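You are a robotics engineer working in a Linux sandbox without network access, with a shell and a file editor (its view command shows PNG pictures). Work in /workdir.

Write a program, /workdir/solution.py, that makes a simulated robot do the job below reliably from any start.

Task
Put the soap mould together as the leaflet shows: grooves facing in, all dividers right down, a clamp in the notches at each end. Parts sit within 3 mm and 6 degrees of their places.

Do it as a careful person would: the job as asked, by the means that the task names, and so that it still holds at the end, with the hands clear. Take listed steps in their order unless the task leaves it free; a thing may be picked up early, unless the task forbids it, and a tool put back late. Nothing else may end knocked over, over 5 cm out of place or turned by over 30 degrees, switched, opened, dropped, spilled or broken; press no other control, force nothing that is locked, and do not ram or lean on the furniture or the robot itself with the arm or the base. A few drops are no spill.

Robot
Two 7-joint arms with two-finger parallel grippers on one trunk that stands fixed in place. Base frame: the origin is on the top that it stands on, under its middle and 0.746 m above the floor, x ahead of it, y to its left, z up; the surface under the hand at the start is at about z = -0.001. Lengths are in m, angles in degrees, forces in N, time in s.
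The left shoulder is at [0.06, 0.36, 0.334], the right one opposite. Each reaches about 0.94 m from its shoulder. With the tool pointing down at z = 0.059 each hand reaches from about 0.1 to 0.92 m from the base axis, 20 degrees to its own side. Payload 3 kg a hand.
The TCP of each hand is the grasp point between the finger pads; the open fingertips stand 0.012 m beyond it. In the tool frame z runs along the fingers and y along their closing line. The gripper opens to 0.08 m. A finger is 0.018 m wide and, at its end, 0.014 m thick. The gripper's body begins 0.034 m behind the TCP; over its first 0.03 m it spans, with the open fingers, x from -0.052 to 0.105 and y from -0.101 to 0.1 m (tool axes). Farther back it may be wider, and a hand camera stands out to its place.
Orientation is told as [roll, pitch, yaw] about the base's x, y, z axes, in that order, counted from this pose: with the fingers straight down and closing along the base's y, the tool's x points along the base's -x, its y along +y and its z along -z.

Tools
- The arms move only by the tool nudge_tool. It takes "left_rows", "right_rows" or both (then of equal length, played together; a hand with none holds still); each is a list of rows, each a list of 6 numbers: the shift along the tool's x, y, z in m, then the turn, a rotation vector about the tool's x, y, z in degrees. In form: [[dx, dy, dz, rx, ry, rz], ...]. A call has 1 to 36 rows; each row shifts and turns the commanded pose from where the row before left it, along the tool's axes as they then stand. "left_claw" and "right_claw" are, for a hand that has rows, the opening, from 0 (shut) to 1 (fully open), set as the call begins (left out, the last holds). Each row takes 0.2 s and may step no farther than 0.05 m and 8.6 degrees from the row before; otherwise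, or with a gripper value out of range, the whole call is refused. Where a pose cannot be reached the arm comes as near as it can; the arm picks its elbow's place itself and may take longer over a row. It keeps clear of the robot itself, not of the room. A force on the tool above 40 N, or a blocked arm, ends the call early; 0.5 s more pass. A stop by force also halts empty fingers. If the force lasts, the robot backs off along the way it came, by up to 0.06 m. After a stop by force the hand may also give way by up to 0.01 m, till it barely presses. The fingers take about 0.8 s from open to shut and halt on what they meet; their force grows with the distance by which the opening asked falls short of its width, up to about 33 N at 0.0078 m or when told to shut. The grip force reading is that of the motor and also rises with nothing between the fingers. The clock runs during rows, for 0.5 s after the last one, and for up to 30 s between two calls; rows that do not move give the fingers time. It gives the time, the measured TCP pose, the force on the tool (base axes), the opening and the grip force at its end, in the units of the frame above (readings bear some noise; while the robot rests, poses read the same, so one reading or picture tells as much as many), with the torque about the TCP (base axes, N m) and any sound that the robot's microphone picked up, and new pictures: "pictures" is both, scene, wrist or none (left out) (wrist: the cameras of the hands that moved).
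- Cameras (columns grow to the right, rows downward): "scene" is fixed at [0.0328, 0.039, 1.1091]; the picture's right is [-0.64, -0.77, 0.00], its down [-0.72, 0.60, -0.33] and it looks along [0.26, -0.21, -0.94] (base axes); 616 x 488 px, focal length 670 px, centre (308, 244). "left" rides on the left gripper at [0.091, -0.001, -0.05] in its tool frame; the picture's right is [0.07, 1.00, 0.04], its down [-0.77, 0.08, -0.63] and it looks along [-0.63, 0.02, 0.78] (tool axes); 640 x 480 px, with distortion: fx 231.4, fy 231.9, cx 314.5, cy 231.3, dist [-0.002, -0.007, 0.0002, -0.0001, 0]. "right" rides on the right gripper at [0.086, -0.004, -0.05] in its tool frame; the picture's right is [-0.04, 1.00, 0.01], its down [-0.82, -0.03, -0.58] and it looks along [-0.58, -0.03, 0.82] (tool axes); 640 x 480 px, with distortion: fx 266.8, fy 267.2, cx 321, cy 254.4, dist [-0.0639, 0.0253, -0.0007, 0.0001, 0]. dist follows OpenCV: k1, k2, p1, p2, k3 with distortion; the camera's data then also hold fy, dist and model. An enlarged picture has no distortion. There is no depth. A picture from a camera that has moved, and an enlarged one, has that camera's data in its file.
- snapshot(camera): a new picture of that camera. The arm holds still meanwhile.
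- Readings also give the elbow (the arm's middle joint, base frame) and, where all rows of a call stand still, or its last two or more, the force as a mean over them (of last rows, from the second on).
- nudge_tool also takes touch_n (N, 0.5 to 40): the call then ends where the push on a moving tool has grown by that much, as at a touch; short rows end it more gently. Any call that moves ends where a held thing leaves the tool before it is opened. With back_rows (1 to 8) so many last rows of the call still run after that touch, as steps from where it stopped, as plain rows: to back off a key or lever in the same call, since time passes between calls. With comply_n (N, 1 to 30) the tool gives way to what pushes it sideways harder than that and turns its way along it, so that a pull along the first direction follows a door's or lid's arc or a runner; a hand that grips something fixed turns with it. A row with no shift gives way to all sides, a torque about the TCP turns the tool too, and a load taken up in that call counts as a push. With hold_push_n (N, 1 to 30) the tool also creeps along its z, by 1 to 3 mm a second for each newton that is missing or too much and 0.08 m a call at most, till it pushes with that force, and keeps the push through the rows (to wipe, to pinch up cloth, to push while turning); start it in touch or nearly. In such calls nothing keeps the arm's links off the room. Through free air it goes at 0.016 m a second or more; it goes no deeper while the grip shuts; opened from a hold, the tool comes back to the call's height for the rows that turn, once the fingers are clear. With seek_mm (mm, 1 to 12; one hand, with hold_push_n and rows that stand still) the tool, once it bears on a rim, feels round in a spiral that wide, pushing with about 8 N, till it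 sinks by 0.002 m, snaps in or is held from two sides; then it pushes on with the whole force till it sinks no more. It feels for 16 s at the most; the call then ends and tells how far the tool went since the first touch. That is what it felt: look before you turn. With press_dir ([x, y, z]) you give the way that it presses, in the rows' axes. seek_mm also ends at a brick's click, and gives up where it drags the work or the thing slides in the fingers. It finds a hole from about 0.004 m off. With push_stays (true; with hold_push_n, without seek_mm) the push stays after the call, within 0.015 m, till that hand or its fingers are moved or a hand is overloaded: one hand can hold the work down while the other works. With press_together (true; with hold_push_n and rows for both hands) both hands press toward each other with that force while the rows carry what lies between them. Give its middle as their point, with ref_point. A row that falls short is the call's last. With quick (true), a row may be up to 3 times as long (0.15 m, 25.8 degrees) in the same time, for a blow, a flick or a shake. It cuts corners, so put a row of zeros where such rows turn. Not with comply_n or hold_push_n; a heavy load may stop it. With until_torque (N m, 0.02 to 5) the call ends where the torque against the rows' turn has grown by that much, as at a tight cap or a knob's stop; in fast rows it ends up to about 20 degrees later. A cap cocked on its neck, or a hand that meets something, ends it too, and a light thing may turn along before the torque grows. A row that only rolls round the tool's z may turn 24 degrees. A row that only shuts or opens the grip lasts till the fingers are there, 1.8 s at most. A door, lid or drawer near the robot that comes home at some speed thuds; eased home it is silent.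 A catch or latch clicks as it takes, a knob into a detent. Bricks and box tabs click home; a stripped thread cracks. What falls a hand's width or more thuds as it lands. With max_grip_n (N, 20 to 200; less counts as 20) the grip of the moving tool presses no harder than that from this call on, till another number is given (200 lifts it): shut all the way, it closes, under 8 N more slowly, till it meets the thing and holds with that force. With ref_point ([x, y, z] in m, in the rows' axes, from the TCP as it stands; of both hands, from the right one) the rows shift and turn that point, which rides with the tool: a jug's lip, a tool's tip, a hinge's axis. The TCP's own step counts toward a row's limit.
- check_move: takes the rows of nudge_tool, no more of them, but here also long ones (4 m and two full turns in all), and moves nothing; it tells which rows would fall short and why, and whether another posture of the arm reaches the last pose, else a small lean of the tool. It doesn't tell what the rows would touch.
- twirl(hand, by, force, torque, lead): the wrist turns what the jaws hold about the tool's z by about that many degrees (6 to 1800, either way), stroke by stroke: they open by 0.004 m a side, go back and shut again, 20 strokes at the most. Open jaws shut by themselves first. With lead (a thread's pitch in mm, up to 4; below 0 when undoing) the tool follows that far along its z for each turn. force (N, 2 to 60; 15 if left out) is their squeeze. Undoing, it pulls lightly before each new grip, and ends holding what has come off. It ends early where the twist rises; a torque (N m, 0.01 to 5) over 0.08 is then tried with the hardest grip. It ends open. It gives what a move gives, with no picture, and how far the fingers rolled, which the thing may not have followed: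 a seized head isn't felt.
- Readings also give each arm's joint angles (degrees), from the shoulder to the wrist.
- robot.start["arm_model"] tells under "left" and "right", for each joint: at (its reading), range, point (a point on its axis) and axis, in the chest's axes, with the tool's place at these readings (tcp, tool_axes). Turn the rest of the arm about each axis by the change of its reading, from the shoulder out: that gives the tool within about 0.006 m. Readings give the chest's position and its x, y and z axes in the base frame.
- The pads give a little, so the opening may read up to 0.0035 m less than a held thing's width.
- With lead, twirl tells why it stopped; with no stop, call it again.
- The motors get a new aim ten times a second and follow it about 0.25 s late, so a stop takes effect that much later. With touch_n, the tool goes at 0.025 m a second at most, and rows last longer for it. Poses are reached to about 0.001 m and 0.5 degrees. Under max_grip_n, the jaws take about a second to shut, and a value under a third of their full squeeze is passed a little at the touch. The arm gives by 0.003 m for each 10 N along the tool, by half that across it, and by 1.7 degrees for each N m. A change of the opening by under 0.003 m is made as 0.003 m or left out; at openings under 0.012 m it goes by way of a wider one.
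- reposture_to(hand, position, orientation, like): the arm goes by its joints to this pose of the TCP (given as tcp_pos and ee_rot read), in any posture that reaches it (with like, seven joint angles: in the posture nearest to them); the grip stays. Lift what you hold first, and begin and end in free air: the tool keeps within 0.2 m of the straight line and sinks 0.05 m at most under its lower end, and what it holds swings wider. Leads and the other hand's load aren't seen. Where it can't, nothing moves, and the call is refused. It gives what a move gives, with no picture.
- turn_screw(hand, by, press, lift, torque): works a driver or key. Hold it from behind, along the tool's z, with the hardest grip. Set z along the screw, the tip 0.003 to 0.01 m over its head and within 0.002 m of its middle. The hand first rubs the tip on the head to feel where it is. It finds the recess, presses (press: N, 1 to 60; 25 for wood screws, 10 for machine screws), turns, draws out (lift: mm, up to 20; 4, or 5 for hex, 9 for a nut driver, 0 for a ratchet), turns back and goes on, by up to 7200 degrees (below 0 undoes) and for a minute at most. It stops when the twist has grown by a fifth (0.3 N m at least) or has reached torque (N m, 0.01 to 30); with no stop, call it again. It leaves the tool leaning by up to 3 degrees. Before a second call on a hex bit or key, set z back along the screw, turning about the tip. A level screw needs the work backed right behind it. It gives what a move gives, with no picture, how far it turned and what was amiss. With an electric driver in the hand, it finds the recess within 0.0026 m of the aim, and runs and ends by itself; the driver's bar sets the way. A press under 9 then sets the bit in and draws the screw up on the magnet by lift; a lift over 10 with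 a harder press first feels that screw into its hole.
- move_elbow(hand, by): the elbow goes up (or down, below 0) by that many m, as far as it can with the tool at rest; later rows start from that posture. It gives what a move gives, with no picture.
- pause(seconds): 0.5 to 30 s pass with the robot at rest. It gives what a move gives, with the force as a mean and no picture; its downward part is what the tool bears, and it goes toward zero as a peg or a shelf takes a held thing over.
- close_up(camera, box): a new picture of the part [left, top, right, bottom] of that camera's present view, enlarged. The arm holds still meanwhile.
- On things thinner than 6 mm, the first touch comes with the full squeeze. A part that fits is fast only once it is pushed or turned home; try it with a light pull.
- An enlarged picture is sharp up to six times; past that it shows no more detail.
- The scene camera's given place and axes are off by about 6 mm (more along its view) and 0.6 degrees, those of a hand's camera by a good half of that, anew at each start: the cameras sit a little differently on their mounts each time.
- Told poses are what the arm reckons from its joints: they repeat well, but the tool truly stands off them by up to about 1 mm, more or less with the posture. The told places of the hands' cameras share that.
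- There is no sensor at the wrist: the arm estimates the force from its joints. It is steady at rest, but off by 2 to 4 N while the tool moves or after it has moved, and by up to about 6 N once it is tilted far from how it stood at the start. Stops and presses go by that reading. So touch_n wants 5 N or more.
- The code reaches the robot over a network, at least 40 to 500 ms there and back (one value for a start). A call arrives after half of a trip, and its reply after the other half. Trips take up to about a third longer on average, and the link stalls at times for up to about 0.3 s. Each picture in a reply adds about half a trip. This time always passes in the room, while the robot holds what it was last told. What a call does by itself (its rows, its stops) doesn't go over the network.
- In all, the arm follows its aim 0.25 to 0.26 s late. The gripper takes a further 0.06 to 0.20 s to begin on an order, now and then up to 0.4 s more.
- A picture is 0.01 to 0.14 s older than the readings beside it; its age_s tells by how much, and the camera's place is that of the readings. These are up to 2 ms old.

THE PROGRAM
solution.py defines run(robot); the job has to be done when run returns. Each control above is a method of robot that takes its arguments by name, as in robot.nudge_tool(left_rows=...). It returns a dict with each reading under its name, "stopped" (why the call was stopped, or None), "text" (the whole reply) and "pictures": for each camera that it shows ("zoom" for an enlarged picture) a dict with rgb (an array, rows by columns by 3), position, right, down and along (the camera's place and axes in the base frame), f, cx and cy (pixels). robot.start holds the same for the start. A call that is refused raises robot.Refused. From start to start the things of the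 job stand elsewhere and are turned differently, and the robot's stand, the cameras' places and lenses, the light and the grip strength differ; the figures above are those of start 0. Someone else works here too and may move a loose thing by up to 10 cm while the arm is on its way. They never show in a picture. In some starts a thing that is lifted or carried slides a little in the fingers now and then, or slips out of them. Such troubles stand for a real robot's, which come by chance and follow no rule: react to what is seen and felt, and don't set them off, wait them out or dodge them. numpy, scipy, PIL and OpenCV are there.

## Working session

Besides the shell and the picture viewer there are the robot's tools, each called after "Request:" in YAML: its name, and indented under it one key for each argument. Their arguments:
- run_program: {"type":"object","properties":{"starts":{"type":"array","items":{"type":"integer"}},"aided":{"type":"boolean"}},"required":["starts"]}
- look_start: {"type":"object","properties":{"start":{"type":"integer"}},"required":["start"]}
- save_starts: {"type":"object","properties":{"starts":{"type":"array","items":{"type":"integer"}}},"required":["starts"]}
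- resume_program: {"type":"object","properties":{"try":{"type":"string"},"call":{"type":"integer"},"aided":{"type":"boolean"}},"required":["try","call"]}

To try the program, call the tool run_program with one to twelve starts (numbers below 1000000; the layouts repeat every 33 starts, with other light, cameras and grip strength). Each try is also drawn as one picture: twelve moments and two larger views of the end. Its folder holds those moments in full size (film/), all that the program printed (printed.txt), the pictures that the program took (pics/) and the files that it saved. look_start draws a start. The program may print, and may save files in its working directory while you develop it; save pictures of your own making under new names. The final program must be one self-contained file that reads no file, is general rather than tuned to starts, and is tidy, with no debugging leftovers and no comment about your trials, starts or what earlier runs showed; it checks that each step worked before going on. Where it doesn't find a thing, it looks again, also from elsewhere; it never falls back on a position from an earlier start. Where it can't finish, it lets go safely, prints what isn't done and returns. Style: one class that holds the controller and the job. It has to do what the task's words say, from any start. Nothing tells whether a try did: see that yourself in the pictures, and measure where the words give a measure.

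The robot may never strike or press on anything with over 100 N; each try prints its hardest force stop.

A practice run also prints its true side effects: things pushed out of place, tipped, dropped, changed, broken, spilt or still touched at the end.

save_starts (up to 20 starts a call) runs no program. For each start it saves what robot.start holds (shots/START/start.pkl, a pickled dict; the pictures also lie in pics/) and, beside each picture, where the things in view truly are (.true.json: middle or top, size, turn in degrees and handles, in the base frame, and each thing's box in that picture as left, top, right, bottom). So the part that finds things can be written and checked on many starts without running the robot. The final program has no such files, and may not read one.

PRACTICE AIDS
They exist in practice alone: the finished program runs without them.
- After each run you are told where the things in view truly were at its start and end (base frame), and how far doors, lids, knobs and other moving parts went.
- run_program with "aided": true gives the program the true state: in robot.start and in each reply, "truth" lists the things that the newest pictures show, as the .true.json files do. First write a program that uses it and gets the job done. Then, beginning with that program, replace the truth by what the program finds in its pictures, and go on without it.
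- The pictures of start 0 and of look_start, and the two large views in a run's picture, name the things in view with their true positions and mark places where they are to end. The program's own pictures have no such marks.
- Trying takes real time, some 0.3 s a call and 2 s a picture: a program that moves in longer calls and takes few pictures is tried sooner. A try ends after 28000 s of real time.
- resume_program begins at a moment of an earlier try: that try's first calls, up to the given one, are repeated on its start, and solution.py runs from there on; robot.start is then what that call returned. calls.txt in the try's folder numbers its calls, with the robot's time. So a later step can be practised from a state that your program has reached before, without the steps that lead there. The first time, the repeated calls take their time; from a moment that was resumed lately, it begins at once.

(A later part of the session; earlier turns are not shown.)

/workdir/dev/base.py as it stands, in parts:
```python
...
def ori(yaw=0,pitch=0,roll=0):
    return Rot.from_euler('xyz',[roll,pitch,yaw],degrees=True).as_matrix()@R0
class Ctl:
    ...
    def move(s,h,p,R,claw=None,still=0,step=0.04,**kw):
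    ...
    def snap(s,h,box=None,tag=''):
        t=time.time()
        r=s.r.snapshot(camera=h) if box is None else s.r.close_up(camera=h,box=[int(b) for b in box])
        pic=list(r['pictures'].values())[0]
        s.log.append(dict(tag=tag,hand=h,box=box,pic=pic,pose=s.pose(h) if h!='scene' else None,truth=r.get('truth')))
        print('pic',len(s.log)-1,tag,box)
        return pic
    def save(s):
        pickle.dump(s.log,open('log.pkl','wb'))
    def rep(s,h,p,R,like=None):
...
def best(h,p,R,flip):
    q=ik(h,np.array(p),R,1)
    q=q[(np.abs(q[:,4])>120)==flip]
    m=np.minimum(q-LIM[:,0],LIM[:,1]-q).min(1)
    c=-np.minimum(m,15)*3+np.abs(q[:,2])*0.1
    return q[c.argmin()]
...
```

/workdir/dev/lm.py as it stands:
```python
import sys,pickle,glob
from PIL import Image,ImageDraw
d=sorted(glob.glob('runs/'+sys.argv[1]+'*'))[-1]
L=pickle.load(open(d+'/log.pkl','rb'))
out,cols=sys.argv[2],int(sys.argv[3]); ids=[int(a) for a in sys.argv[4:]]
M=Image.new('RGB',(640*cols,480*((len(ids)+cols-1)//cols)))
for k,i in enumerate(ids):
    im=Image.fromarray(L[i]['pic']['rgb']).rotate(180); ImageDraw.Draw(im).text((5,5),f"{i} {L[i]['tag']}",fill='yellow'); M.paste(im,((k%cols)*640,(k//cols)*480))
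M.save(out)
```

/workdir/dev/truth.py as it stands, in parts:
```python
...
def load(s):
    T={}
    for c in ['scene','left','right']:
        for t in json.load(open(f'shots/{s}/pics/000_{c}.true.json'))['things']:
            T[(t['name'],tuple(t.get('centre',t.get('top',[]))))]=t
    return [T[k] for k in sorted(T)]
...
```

```bash
cd /workdir; ls runs/008_start2 runs/008_start2/film; python - <<'EOF'
import pickle,numpy as np,json
for s in range(0,33):
    d=pickle.load(open(f'shots/{s}/start.pkl','rb'))
    p=d['pictures']
    print(s,np.round(p['scene']['position'],2),d['left_tcp_pos'],d['left_ee_rot'],d['right_tcp_pos'],d['right_ee_rot'],round(p['left']['f']),round(p['right']['f']),np.round(p['left']['dist'][0],2),np.round(p['right']['dist'][0],2),d['chest position'])
print(d.keys()); print({k:v for k,v in p['left'].items() if k!='rgb'})
print(json.load(open('shots/0/pics/000_scene.true.json'))['things'][:20])
EOF
```

```text
runs/008_start2:
calls.txt
film
film.png
log.pkl
pics
printed.txt
solution.py

runs/008_start2/film:
00_0s.png
01_11s.png
02_17s.png
03_29s.png
04_41s.png
05_52s.png
06_58s.png
07_70s.png
08_82s.png
09_95s.png
10_102s.png
11_111s.png
0 [0.03 0.04 1.11] [0.5856, -0.1036, 0.3369] [0.0, 0.0, 0.0] [0.4584, -0.4912, 0.2971] [0.0, 0.0, 0.0] 231 267 -0.0 -0.06 [0.0, -0.0, 0.3338]
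1 [0.13 0.84 0.71] [0.5667, 0.22, 0.2626] [0.0, 0.1, -0.1] [0.5621, -0.1908, 0.2709] [0.0, -0.1, 0.0] 262 211 -0.01 -0.06 [-0.0001, -0.0, 0.3341]
2 [-0.02 -0.07  1.08] [0.6043, -0.0337, 0.3198] [0.0, 0.0, 0.0] [0.3444, -0.4943, 0.2629] [0.1, 0.1, 0.1] 267 242 -0.07 -0.08 [0.0, -0.0, 0.334]
3 [0.05 0.15 1.08] [0.4884, 0.3016, 0.317] [0.0, -0.1, 0.1] [0.512, -0.1187, 0.3038] [0.0, 0.0, 0.2] 243 234 -0.05 -0.05 [0.0001, -0.0, 0.334]
4 [-0.01 -0.8   0.7 ] [0.5646, -0.0833, 0.3218] [0.0, 0.0, -0.1] [0.4596, -0.4899, 0.3173] [0.0, 0.0, -0.1] 269 237 -0.07 -0.06 [-0.0, -0.0, 0.3338]
5 [ 0.03 -0.18  1.12] [0.4788, -0.0793, 0.2593] [0.0, 0.0, 0.0] [0.3623, -0.4938, 0.3] [0.0, 0.0, 0.1] 250 234 -0.07 -0.01 [-0.0001, -0.0002, 0.334]
6 [-0.6  -1.86  0.88] [0.5516, 0.0904, 0.3263] [-0.1, -0.1, 0.1] [0.567, -0.3188, 0.264] [0.0, 0.0, 0.1] 225 215 -0.06 -0.04 [-0.0001, -0.0001, 0.3339]
7 [ 0.   -0.04  1.11] [0.516, 0.0249, 0.287] [0.0, 0.0, 0.1] [0.4408, -0.462, 0.2693] [-0.1, 0.0, 0.1] 226 300 -0.02 -0.06 [0.0001, -0.0, 0.334]
8 [-0.    0.13  1.08] [0.5219, -0.0953, 0.2973] [0.0, 0.0, -0.1] [0.4371, -0.464, 0.2757] [0.0, 0.0, -0.1] 257 227 -0.06 -0.02 [0.0, -0.0001, 0.3341]
9 [-0.01 -0.02  1.17] [0.552, -0.0919, 0.2951] [0.0, 0.1, 0.0] [0.0692, -0.7797, 0.3264] [0.0, 0.0, 0.0] 240 222 -0.07 -0.01 [0.0001, -0.0, 0.334]
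10 [-0.03  0.78  0.74] [0.548, 0.1922, 0.2433] [0.0, 0.0, 0.0] [0.596, -0.2671, 0.2504] [0.0, 0.0, 0.0] 280 268 -0.06 -0.08 [-0.0001, 0.0001, 0.3341]
11 [-0.02  0.1   1.1 ] [0.5287, 0.3071, 0.3371] [0.0, -0.1, 0.1] [0.6146, -0.2769, 0.2689] [0.0, 0.0, 0.1] 220 305 -0.03 -0.07 [-0.0001, -0.0, 0.334]
12 [-0.   -0.02  1.08] [0.5816, 0.1245, 0.2522] [0.0, 0.0, 0.0] [0.52, -0.2954, 0.2833] [0.0, 0.0, 0.0] 237 273 0.0 -0.0 [-0.0001, 0.0, 0.334]
13 [-0.02  0.08  1.07] [0.5304, -0.0064, 0.3276] [-0.1, 0.0, 0.0] [0.3513, -0.453, 0.3484] [0.0, 0.1, 0.0] 225 262 -0.05 -0.01 [0.0002, 0.0, 0.3342]
14 [0.01 0.07 1.05] [0.594, 0.1506, 0.3163] [0.0, 0.0, 0.0] [0.5194, -0.3593, 0.2932] [0.0, 0.0, 0.0] 238 224 -0.03 -0.02 [0.0, -0.0001, 0.334]
15 [-0.   -0.01  1.1 ] [0.6135, -0.0292, 0.3502] [0.0, 0.0, 0.0] [0.4361, -0.4853, 0.3328] [0.0, 0.0, 0.0] 210 230 -0.04 -0.05 [0.0001, 0.0001, 0.3341]
16 [-0.82 -2.53  0.94] [0.5609, -0.0781, 0.2671] [0.0, 0.0, 0.0] [0.3967, -0.4005, 0.2516] [0.0, 0.0, 0.0] 238 211 -0.07 -0.01 [-0.0001, -0.0001, 0.3339]
17 [ 0.04 -0.16  1.12] [0.6171, -0.0839, 0.3011] [0.0, 0.0, 0.0] [0.4255, -0.4821, 0.3555] [0.0, 0.0, 0.0] 262 236 -0.05 -0.02 [-0.0, 0.0002, 0.3338]
18 [-0.03 -0.11  1.1 ] [0.552, -0.0102, 0.3217] [0.0, 0.0, 0.0] [0.3835, -0.3959, 0.2666] [0.0, 0.0, 0.0] 225 249 -0.07 -0.04 [-0.0, 0.0001, 0.334]
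19 [-0.04 -0.09  1.1 ] [0.5578, -0.042, 0.3312] [-0.1, 0.0, 0.0] [0.4264, -0.5166, 0.3558] [0.0, -0.1, 0.3] 251 234 -0.06 -0.07 [-0.0002, -0.0, 0.3338]
20 [-0.02 -0.14  1.1 ] [0.5119, -0.043, 0.2796] [0.0, 0.0, 0.0] [0.3595, -0.518, 0.2853] [0.0, 0.0, 0.1] 258 246 -0.0 -0.07 [0.0001, 0.0, 0.3342]
21 [-0.04 -0.02  1.07] [0.6357, 0.2589, 0.2982] [0.0, -0.1, -0.1] [0.5146, -0.3128, 0.2456] [0.0, 0.0, -0.1] 259 226 -0.01 -0.03 [0.0, 0.0002, 0.3339]
22 [-0.05  0.02  1.06] [0.5544, 0.0769, 0.3161] [0.0, 0.0, 0.0] [0.4425, -0.3429, 0.317] [0.0, 0.0, 0.0] 226 215 -0.03 -0.01 [-0.0001, 0.0001, 0.3339]
23 [ 0.02 -0.9   0.57] [0.5515, -0.0967, 0.3255] [0.0, 0.0, 0.0] [0.4144, -0.4551, 0.2595] [0.0, 0.0, 0.0] 224 250 -0.06 -0.07 [0.0001, -0.0, 0.334]
24 [ 0.17 -0.94  0.39] [0.6168, 0.0068, 0.3352] [-0.1, 0.0, 0.0] [0.3796, -0.4533, 0.3112] [0.0, -0.1, 0.0] 219 240 -0.02 -0.04 [0.0001, 0.0001, 0.3339]
25 [ 0.02 -1.21  0.6 ] [0.5904, -0.026, 0.2733] [-0.1, -0.1, 0.0] [0.421, -0.4613, 0.2795] [-0.1, 0.0, 0.0] 262 242 -0.02 -0.04 [-0.0002, -0.0, 0.3342]
26 [-0.18  0.34  0.84] [0.5334, -0.038, 0.3271] [0.0, 0.0, 0.0] [0.4096, -0.5366, 0.3352] [0.0, 0.0, 0.0] 269 264 -0.07 -0.03 [-0.0001, 0.0, 0.334]
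27 [-0.04  0.05  1.06] [0.4996, 0.2909, 0.2513] [0.0, 0.0, 0.0] [0.5688, -0.1313, 0.3156] [0.0, 0.0, -0.1] 230 232 -0.04 -0.03 [0.0001, -0.0, 0.334]
28 [-0.05 -0.89  0.39] [0.6035, -0.0177, 0.2778] [0.0, 0.0, -0.1] [0.4918, -0.4129, 0.3408] [0.0, -0.1, -0.1] 228 262 -0.07 -0.07 [0.0001, 0.0001, 0.3342]
29 [-0.   -0.04  1.1 ] [0.6107, 0.0957, 0.3401] [0.0, 0.1, 0.1] [0.5335, -0.3992, 0.2519] [0.0, 0.0, 0.0] 214 252 -0.04 -0.07 [-0.0001, -0.0, 0.3339]
30 [0.01 0.06 1.09] [0.6246, 0.0545, 0.2735] [0.0, 0.0, 0.0] [0.4296, -0.3591, 0.3314] [-0.1, 0.0, 0.0] 205 226 -0.05 -0.07 [-0.0, -0.0001, 0.3339]
31 [-0.02 -0.14  1.05] [0.5568, 0.0574, 0.3365] [0.0, 0.0, 0.0] [0.5627, -0.3614, 0.2571] [0.0, 0.0, 0.0] 222 233 -0.07 -0.01 [-0.0002, -0.0001, 0.334]
32 [-0.03  0.05  1.08] [0.4841, -0.026, 0.3285] [0.1, 0.0, -0.1] [0.3595, -0.3973, 0.294] [0.0, 0.0, 0.0] 228 241 -0.08 -0.03 [0.0, -0.0001, 0.334]
dict_keys(['stopped', 'text', 'clock', 'left_tcp_pos', 'left_ee_rot', 'left_ft_force', 'left_torque', 'left_gripper_width', 'left_grasp_force', 'left_joint angles', 'left_elbow', 'right_tcp_pos', 'right_ee_rot', 'right_ft_force', 'right_torque', 'right_gripper_width', 'right_grasp_force', 'right_joint angles', 'right_elbow', 'chest position', 'chest axes', 'pictures', 'arm_model'])
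{'position': array([ 0.3955, -0.0227,  0.3773]), 'right': array([0.0057, 0.9998, 0.0195]), 'down': array([ 0.8587, -0.0149,  0.5121]), 'along': array([ 0.5123,  0.0138, -0.8587]), 'f': 227.9, 'cx': 333.8, 'cy': 230.4, 'fy': 227.2, 'dist': array([-0.0784,  0.025 , -0.0004, -0.0002,  0.    ]), 'model': 'radial', 'age_s': 0.072}
[{'name': 'soap mould base', 'centre': [0.3, -0.083, 0.019], 'size': [0.283, 0.172, 0.02], 'yaw': 0.0, 'tilt': 1, 'foot_top_z': [0.008, 0.03], 'box': [168, 218, 352, 409]}, {'name': 'long wall', 'centre': [0.347, 0.216, 0.035], 'size': [0.264, 0.012, 0.049], 'yaw': 87.0, 'tilt': 0, 'foot_top_z': [0.01, 0.059], 'box': [96, 347, 167, 403]}, {'name': 'end wall', 'centre': [0.29, -0.265, 0.031], 'size': [0.127, 0.01, 0.041], 'yaw': -3.0, 'tilt': 0, 'foot_top_z': [0.01, 0.051], 'box': [321, 214, 371, 280]}, {'name': 'mould clamp', 'centre': [0.264, -0.463, 0.024], 'size': [0.016, 0.154, 0.027], 'yaw': 103.0, 'tilt': 0, 'foot_top_z': [0.01, 0.037], 'box': [399, 163, 478, 222]}, {'name': 'long wall', 'centre': [0.299, 0.219, 0.035], 'size': [0.264, 0.012, 0.049], 'yaw': -93.0, 'tilt': 0, 'foot_top_z': [0.01, 0.059], 'box': [106, 372, 183, 436]}, {'name': 'end wall', 'centre': [0.287, -0.304, 0.031], 'size': [0.127, 0.01, 0.041], 'yaw': 177.0, 'tilt': 0, 'foot_top_z': [0.01, 0.051], 'box': [338, 202, 389, 267]}, {'name': 'mould clamp', 'centre': [0.232, -0.551, 0.018], 'size': [0.016, 0.154, 0.027], 'yaw': -64.0, 'tilt': 4, 'foot_top_z': [-0.001, 0.038], 'box': [442, 154, 528, 201]}, {'name': 'long divider', 'centre': [0.402, 0.203, 0.036], 'size': [0.187, 0.003, 0.051], 'yaw': -93.0, 'tilt': 4, 'foot_top_z': [0.01, 0.061], 'box': [62, 331, 134, 378]}, {'name': 'cross divider', 'centre': [0.285, -0.34, 0.036], 'size': [0.127, 0.003, 0.051], 'yaw': -3.0, 'tilt':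 4, 'foot_top_z': [0.01, 0.061], 'box': [357, 190, 404, 254]}, {'name': 'cross divider', 'centre': [0.283, -0.375, 0.036], 'size': [0.127, 0.003, 0.051], 'yaw': -3.0, 'tilt': 4, 'foot_top_z': [0.01, 0.061], 'box': [372, 179, 420, 243]}, {'name': 'cross divider', 'centre': [0.281, -0.41, 0.036], 'size': [0.127, 0.003, 0.051], 'yaw': -3.0, 'tilt': 4, 'foot_top_z': [0.01, 0.061], 'box': [387, 168, 436, 232]}, {'name': 'mould leaflet', 'centre': [0.561, -0.1, 0.132], 'size': [0.42, 0.193, 0.265], 'yaw': -93.0, 'tilt': 0, 'foot_top_z': [-0.001, 0.265], 'box': [56, 29, 303, 306]}, {'name': 'carboy pump', 'centre': [0.936, -0.172, 0.261], 'handles': [[0.936, -0.172, 0.269]], 'moves': 'slides', 'axis': [0.0, 0.0, -1.0], 'now': -0.0, 'shut_open': [0.0, 0.03]}, {'name': 'mould parts board', 'centre': [0.33, -0.086, 0.011], 'size': [0.878, 0.244, 0.022], 'yaw': -93.0, 'tilt': 0, 'foot_top_z': [-0.001, 0.022], 'box': [20, 115, 490, 488]}]
```

View /workdir/runs/008_start2/film.png

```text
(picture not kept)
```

```bash
cd /workdir; cat dev/kin.py dev/base.py > solution.py; cat >> solution.py <<'EOF'
def run(robot):
    c=Ctl(robot)
    c.move('left',[0.35,0.1,0.38],ori(0))
    c.move('left',[0.35,0.1,0.25],ori(0),claw=0.3)
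    R=ori(90,-50)
    p=[0.36,-0.22,0.25]
    c.rep('right',p,R,best('right',p,R,False))
    c.snap('right',[0,0,640,480],'a')
    c.move('left',[0.35,0.1,0.25],ori(-90))
    c.snap('right',[0,0,640,480],'b')
    c.move('left',[0.35,0.4,0.35],ori(0))
    R=ori(150,-45);p=[0.36,-0.2,0.28]
    c.rep('right',p,R,best('right',p,R,False))
    c.snap('right',[0,0,640,480],'pole')
    R=ori(-80,-35);p=[0.52,0.33,0.25]
    c.rep('left',p,R,best('left',p,R,False))
    c.snap('left',[0,0,640,480],'leaf')
    c.save()
EOF
```

```text
(no output)
```

Request:
run_program:
  starts: [2]
  aided: true

```text
start 2: the program ran to its end; ended at 23 s after 11 calls; force stops 0; side effects: none; picture: runs/011_start2/film.png
truly, at the start (base frame, m): soap mould base middle [0.329, -0.147, 0.017], turned -75.0 degrees; long wall middle [0.276, 0.145, 0.032], turned 103.0 degrees; end wall middle [0.358, -0.328, 0.028], turned 13.0 degrees; mould clamp middle [0.428, -0.508, 0.021], turned 98.0 degrees; long wall middle [0.228, 0.134, 0.032], turned -77.0 degrees; end wall middle [0.367, -0.366, 0.028], turned -167.0 degrees; mould clamp middle [0.375, -0.602, 0.01], turned 66.0 degrees; long divider middle [0.331, 0.148, 0.032], turned -77.0 degrees; cross divider middle [0.375, -0.401, 0.032], turned 13.0 degrees; cross divider middle [0.383, -0.435, 0.032], turned 13.0 degrees; cross divider middle [0.392, -0.469, 0.032], turned 13.0 degrees; mould leaflet middle [0.572, -0.093, 0.129], turned -77.0 degrees; carboy pump middle [0.968, -0.051, 0.259], slid to -0.0 (shut 0.0, open 0.03); mould parts board middle [0.345, -0.147, 0.008], turned -77.0 degrees
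truly, at the end (base frame, m): soap mould base middle [0.329, -0.147, 0.017], turned -75.0 degrees; long wall middle [0.276, 0.145, 0.032], turned 103.0 degrees; end wall middle [0.358, -0.328, 0.028], turned 13.0 degrees; mould clamp middle [0.428, -0.508, 0.021], turned 98.0 degrees; long wall middle [0.228, 0.134, 0.032], turned -77.0 degrees; end wall middle [0.367, -0.366, 0.028], turned -167.0 degrees; mould clamp middle [0.375, -0.602, 0.01], turned 66.0 degrees; long divider middle [0.331, 0.148, 0.032], turned -77.0 degrees; cross divider middle [0.375, -0.401, 0.032], turned 13.0 degrees; cross divider middle [0.383, -0.435, 0.032], turned 13.0 degrees; cross divider middle [0.392, -0.469, 0.032], turned 13.0 degrees; mould parts board middle [0.345, -0.147, 0.008], turned -77.0 degrees; mould leaflet middle [0.572, -0.093, 0.129], turned -77.0 degrees
truly, parts that move: carboy pump slides from 0 (shut) to 30 (open) mm: -0 at the start, -0 to -0 on the way, -0 at the end
move left [0.35 0.1  0.38] err [-0.4  0.4 -0.8] [-0.1 -0.1 -0. ] F [0.1, -0.7, -0.4] w 0.08 None [38.8, -30.1, 2.7, 141.4, 1.4, 68.6, 40.6] t 2.4
move left [0.35 0.1  0.25] err [ 0.3  0.1 -1. ] [0. 0. 0.] F [0.0, 0.5, 0.1] w 0.0238 None [39.5, -20.8, 2.4, 153.9, 1.2, 46.8, 40.9] t 4.0
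rep right [ 0.36 -0.22  0.25] err [ 0.2 -0.1 -0.3] [ 0.1   0.19 -0.07] like [ -63.  -64.   61.  165.   87.  111. -139.] got [-61.9, -61.2, 59.6, 165.1, 86.3, 108.1, -138.8] dt 4.1 None [-1.3, 0.0, -1.0]
pic 0 a [0, 0, 640, 480]
move left [0.35 0.1  0.25] err [-0.2 -0.1 -0.6] [ 0.1  0.1 -0.1] F [1.3, -0.3, 0.5] w 0.0238 None [54.1, -21.3, -12.6, 153.8, -6.2, 47.2, -43.5] t 11.6
pic 1 b [0, 0, 640, 480]
move left [0.35 0.4  0.35] err [-0.5  0.6 -0.1] [-0.3 -0.   0.2] F [-0.6, -1.8, -0.2] w 0.0238 None [10.4, -51.1, -15.9, 157.7, -12.6, 72.7, 4.2] t 15.1
rep right [ 0.36 -0.2   0.28] err [-0.4 -0.1  0.1] [-0.  -0.  -0.1] like [  12.  -12.   -0.  141.   28.   88. -149.] got [12.3, -11.8, -0.6, 141.3, 28.1, 87.5, -148.9] dt 3.0 None [-1.4, -1.0, -0.3]
pic 2 pole [0, 0, 640, 480]
rep left [0.52 0.33 0.25] err [ 0.4 -0.1 -0.5] [ 0.01 -0.08 -0.04] like [  -9.   -7.    3.  142.   46.   53. -118.] got [-5.1, -7.2, -1.1, 142.6, 46.1, 52.3, -117.9] dt 4.2 None [0.1, 0.9, -0.2]
pic 3 leaf [0, 0, 640, 480]
```

```bash
cd /workdir; python dev/lm.py 011 dev/a.png 2 0 1 2 3
```

```text
(no output)
```

View /workdir/dev/a.png

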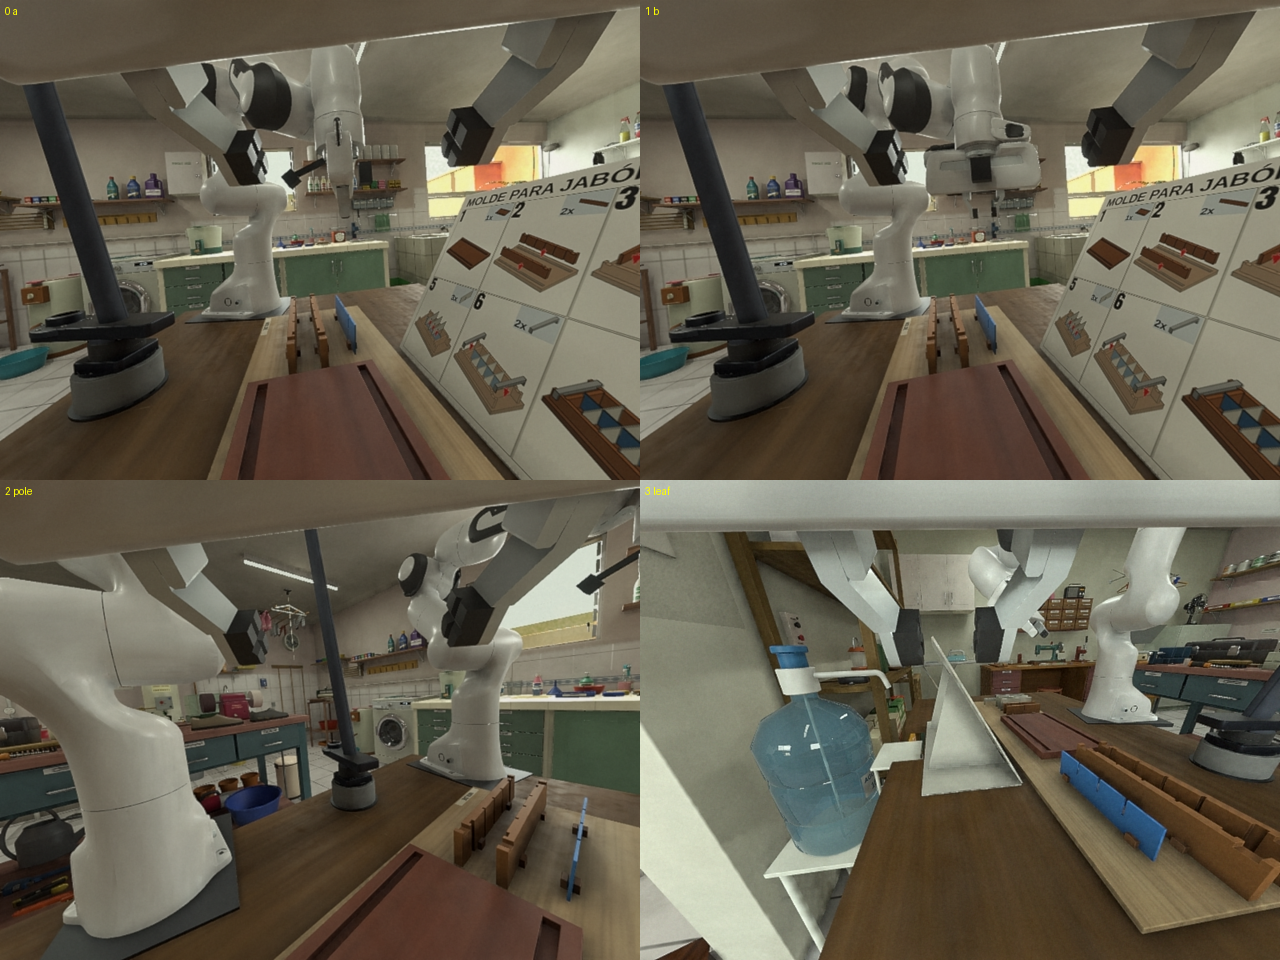

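```bash
cd /workdir; df -h . | tail -1; ls runs/011_start2/pics; cat runs/011_start2/pics/*zoom.json | head -30; python - <<'EOF'
import pickle,numpy as np
L=pickle.load(open('runs/011_start2/log.pkl','rb'))
def ray(i,u,v):
    p=L[i]['pic'];u=639-u;v=479-v
    return p['position'],p['right']*(u-p['cx'])/p['f']+p['down']*(v-p['cy'])/p['f']+p['along']
def plane(i,u,v,n,d):
    c,r=ray(i,u,v);n=np.array(n);return c+r*(d-c@n)/(r@n)
for uv in[(24,88),(54,88),(97,315),(124,315),(173,314),(68,400),(165,380),(30,333)]: print(uv,plane(0,*uv,[0,1,0],0).round(3))
for uv in[(305,52),(318,52),(341,270),(356,270)]: print(uv,plane(2,*uv,[1,0,0],0).round(3))
a=np.radians(-77);ex=np.array([np.cos(a),np.sin(a),0]);ey=np.array([-np.sin(a),np.cos(a),0]);o=np.array([.572,-.093,0])
for uv in[(293,156),(382,305),(283,315),(297,185)]:
    p=plane(3,*uv,ex,o@ex-.21)-o;print(uv,round(p@ey,3),round(p[2],3))
L=pickle.load(open('runs/007_start2/log.pkl','rb'))
for i in(3,4,5): print(L[i]['box'],{k:v for k,v in L[i]['pic'].items() if k!='rgb'})
EOF
```

```text
/dev/vda        252G  1.9G   80G   3% /
000_left.json
000_left.png
000_right.json
000_right.png
000_scene.json
000_scene.png
005_zoom.json
005_zoom.png
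007_zoom.json
007_zoom.png
011_zoom.json
011_zoom.png
014_zoom.json
014_zoom.png
{"position": [0.3584, -0.3157, 0.2147], "right": [-0.9951, -0.0596, 0.0793], "down": [0.0772, 0.0378, 0.9963], "along": [-0.0624, 0.9975, -0.0331], "f": 228.0, "cx": 304.4, "cy": 241.3, "age_s": 0.022}{"position": [0.3584, -0.3157, 0.2147], "right": [-0.9951, -0.0594, 0.0795], "down": [0.0774, 0.038, 0.9962], "along": [-0.0622, 0.9975, -0.0333], "f": 228.0, "cx": 304.4, "cy": 241.3, "age_s": 0.038}{"position": [0.4438, -0.2509, 0.2535], "right": [-0.4545, -0.887, 0.0815], "down": [-0.0717, 0.1276, 0.9892], "along": [-0.8878, 0.4438, -0.1215], "f": 228.0, "cx": 304.4, "cy": 241.3, "age_s": 0.022}{"position": [0.5045, 0.4285, 0.2408], "right": [0.9935, 0.108, 0.0361], "down": [0.0063, -0.3689, 0.9295], "along": [0.1138, -0.9232, -0.3671], "f": 202.6, "cx": 320.4, "cy": 228.8, "age_s": 0.036}(24, 88) [-0.1    0.     0.459]
(54, 88) [-0.053  0.     0.454]
(97, 315) [-0.027  0.     0.116]
(124, 315) [0.016 0.    0.114]
(173, 314) [0.093 0.    0.111]
(68, 400) [-0.09   0.    -0.013]
(165, 380) [0.069 0.    0.012]
(30, 333) [-0.14   0.     0.094]
(305, 52) [ 0.   -0.06  0.56]
(318, 52) [ 0.    -0.032  0.566]
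(341, 270) [ 0.    -0.02   0.118]
(356, 270) [0.   0.02 0.11]
(293, 156) 0.05 0.26
(382, 305) -0.102 -0.009
(283, 315) 0.09 -0.007
(297, 185) 0.047 0.222
None {'position': array([ 0.2658, -0.2775,  0.1602]), 'right': array([-0.1937,  0.9805, -0.0312]), 'down': array([0.9275, 0.1934, 0.3199]), 'along': array([ 0.3198,  0.0332, -0.9469]), 'f': 267.3, 'cx': 316.7, 'cy': 233.8, 'fy': 267.0, 'dist': array([-0.0678,  0.0019, -0.0008,  0.0013,  0.    ]), 'model': 'radial', 'age_s': 0.05}
[np.float64(239.0242456953365), np.float64(151.79840497929354), np.float64(377.1214735548557), np.float64(255.37132587393296)] {'position': array([ 0.2658, -0.2775,  0.1602]), 'right': array([-0.1937,  0.9805, -0.0311]), 'down': array([0.9274, 0.1934, 0.32  ]), 'along': array([ 0.3198,  0.0332, -0.9469]), 'f': 1218.6, 'cx': 361.0, 'cy': 382.5, 'age_s': 0.034}
[np.float64(269.31584579074035), np.float64(355.8303117536668), np.float64(377.31584579074035), np.float64(436.8303117536668)] {'position': array([ 0.2659, -0.2775,  0.1602]), 'right': array([-0.1937,  0.9805, -0.0311]), 'down': array([0.9274, 0.1934, 0.32  ]), 'along': array([ 0.3198,  0.0332, -0.9469]), 'f': 1437.4, 'cx': 285.8, 'cy': -662.7, 'age_s': 0.038}
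```

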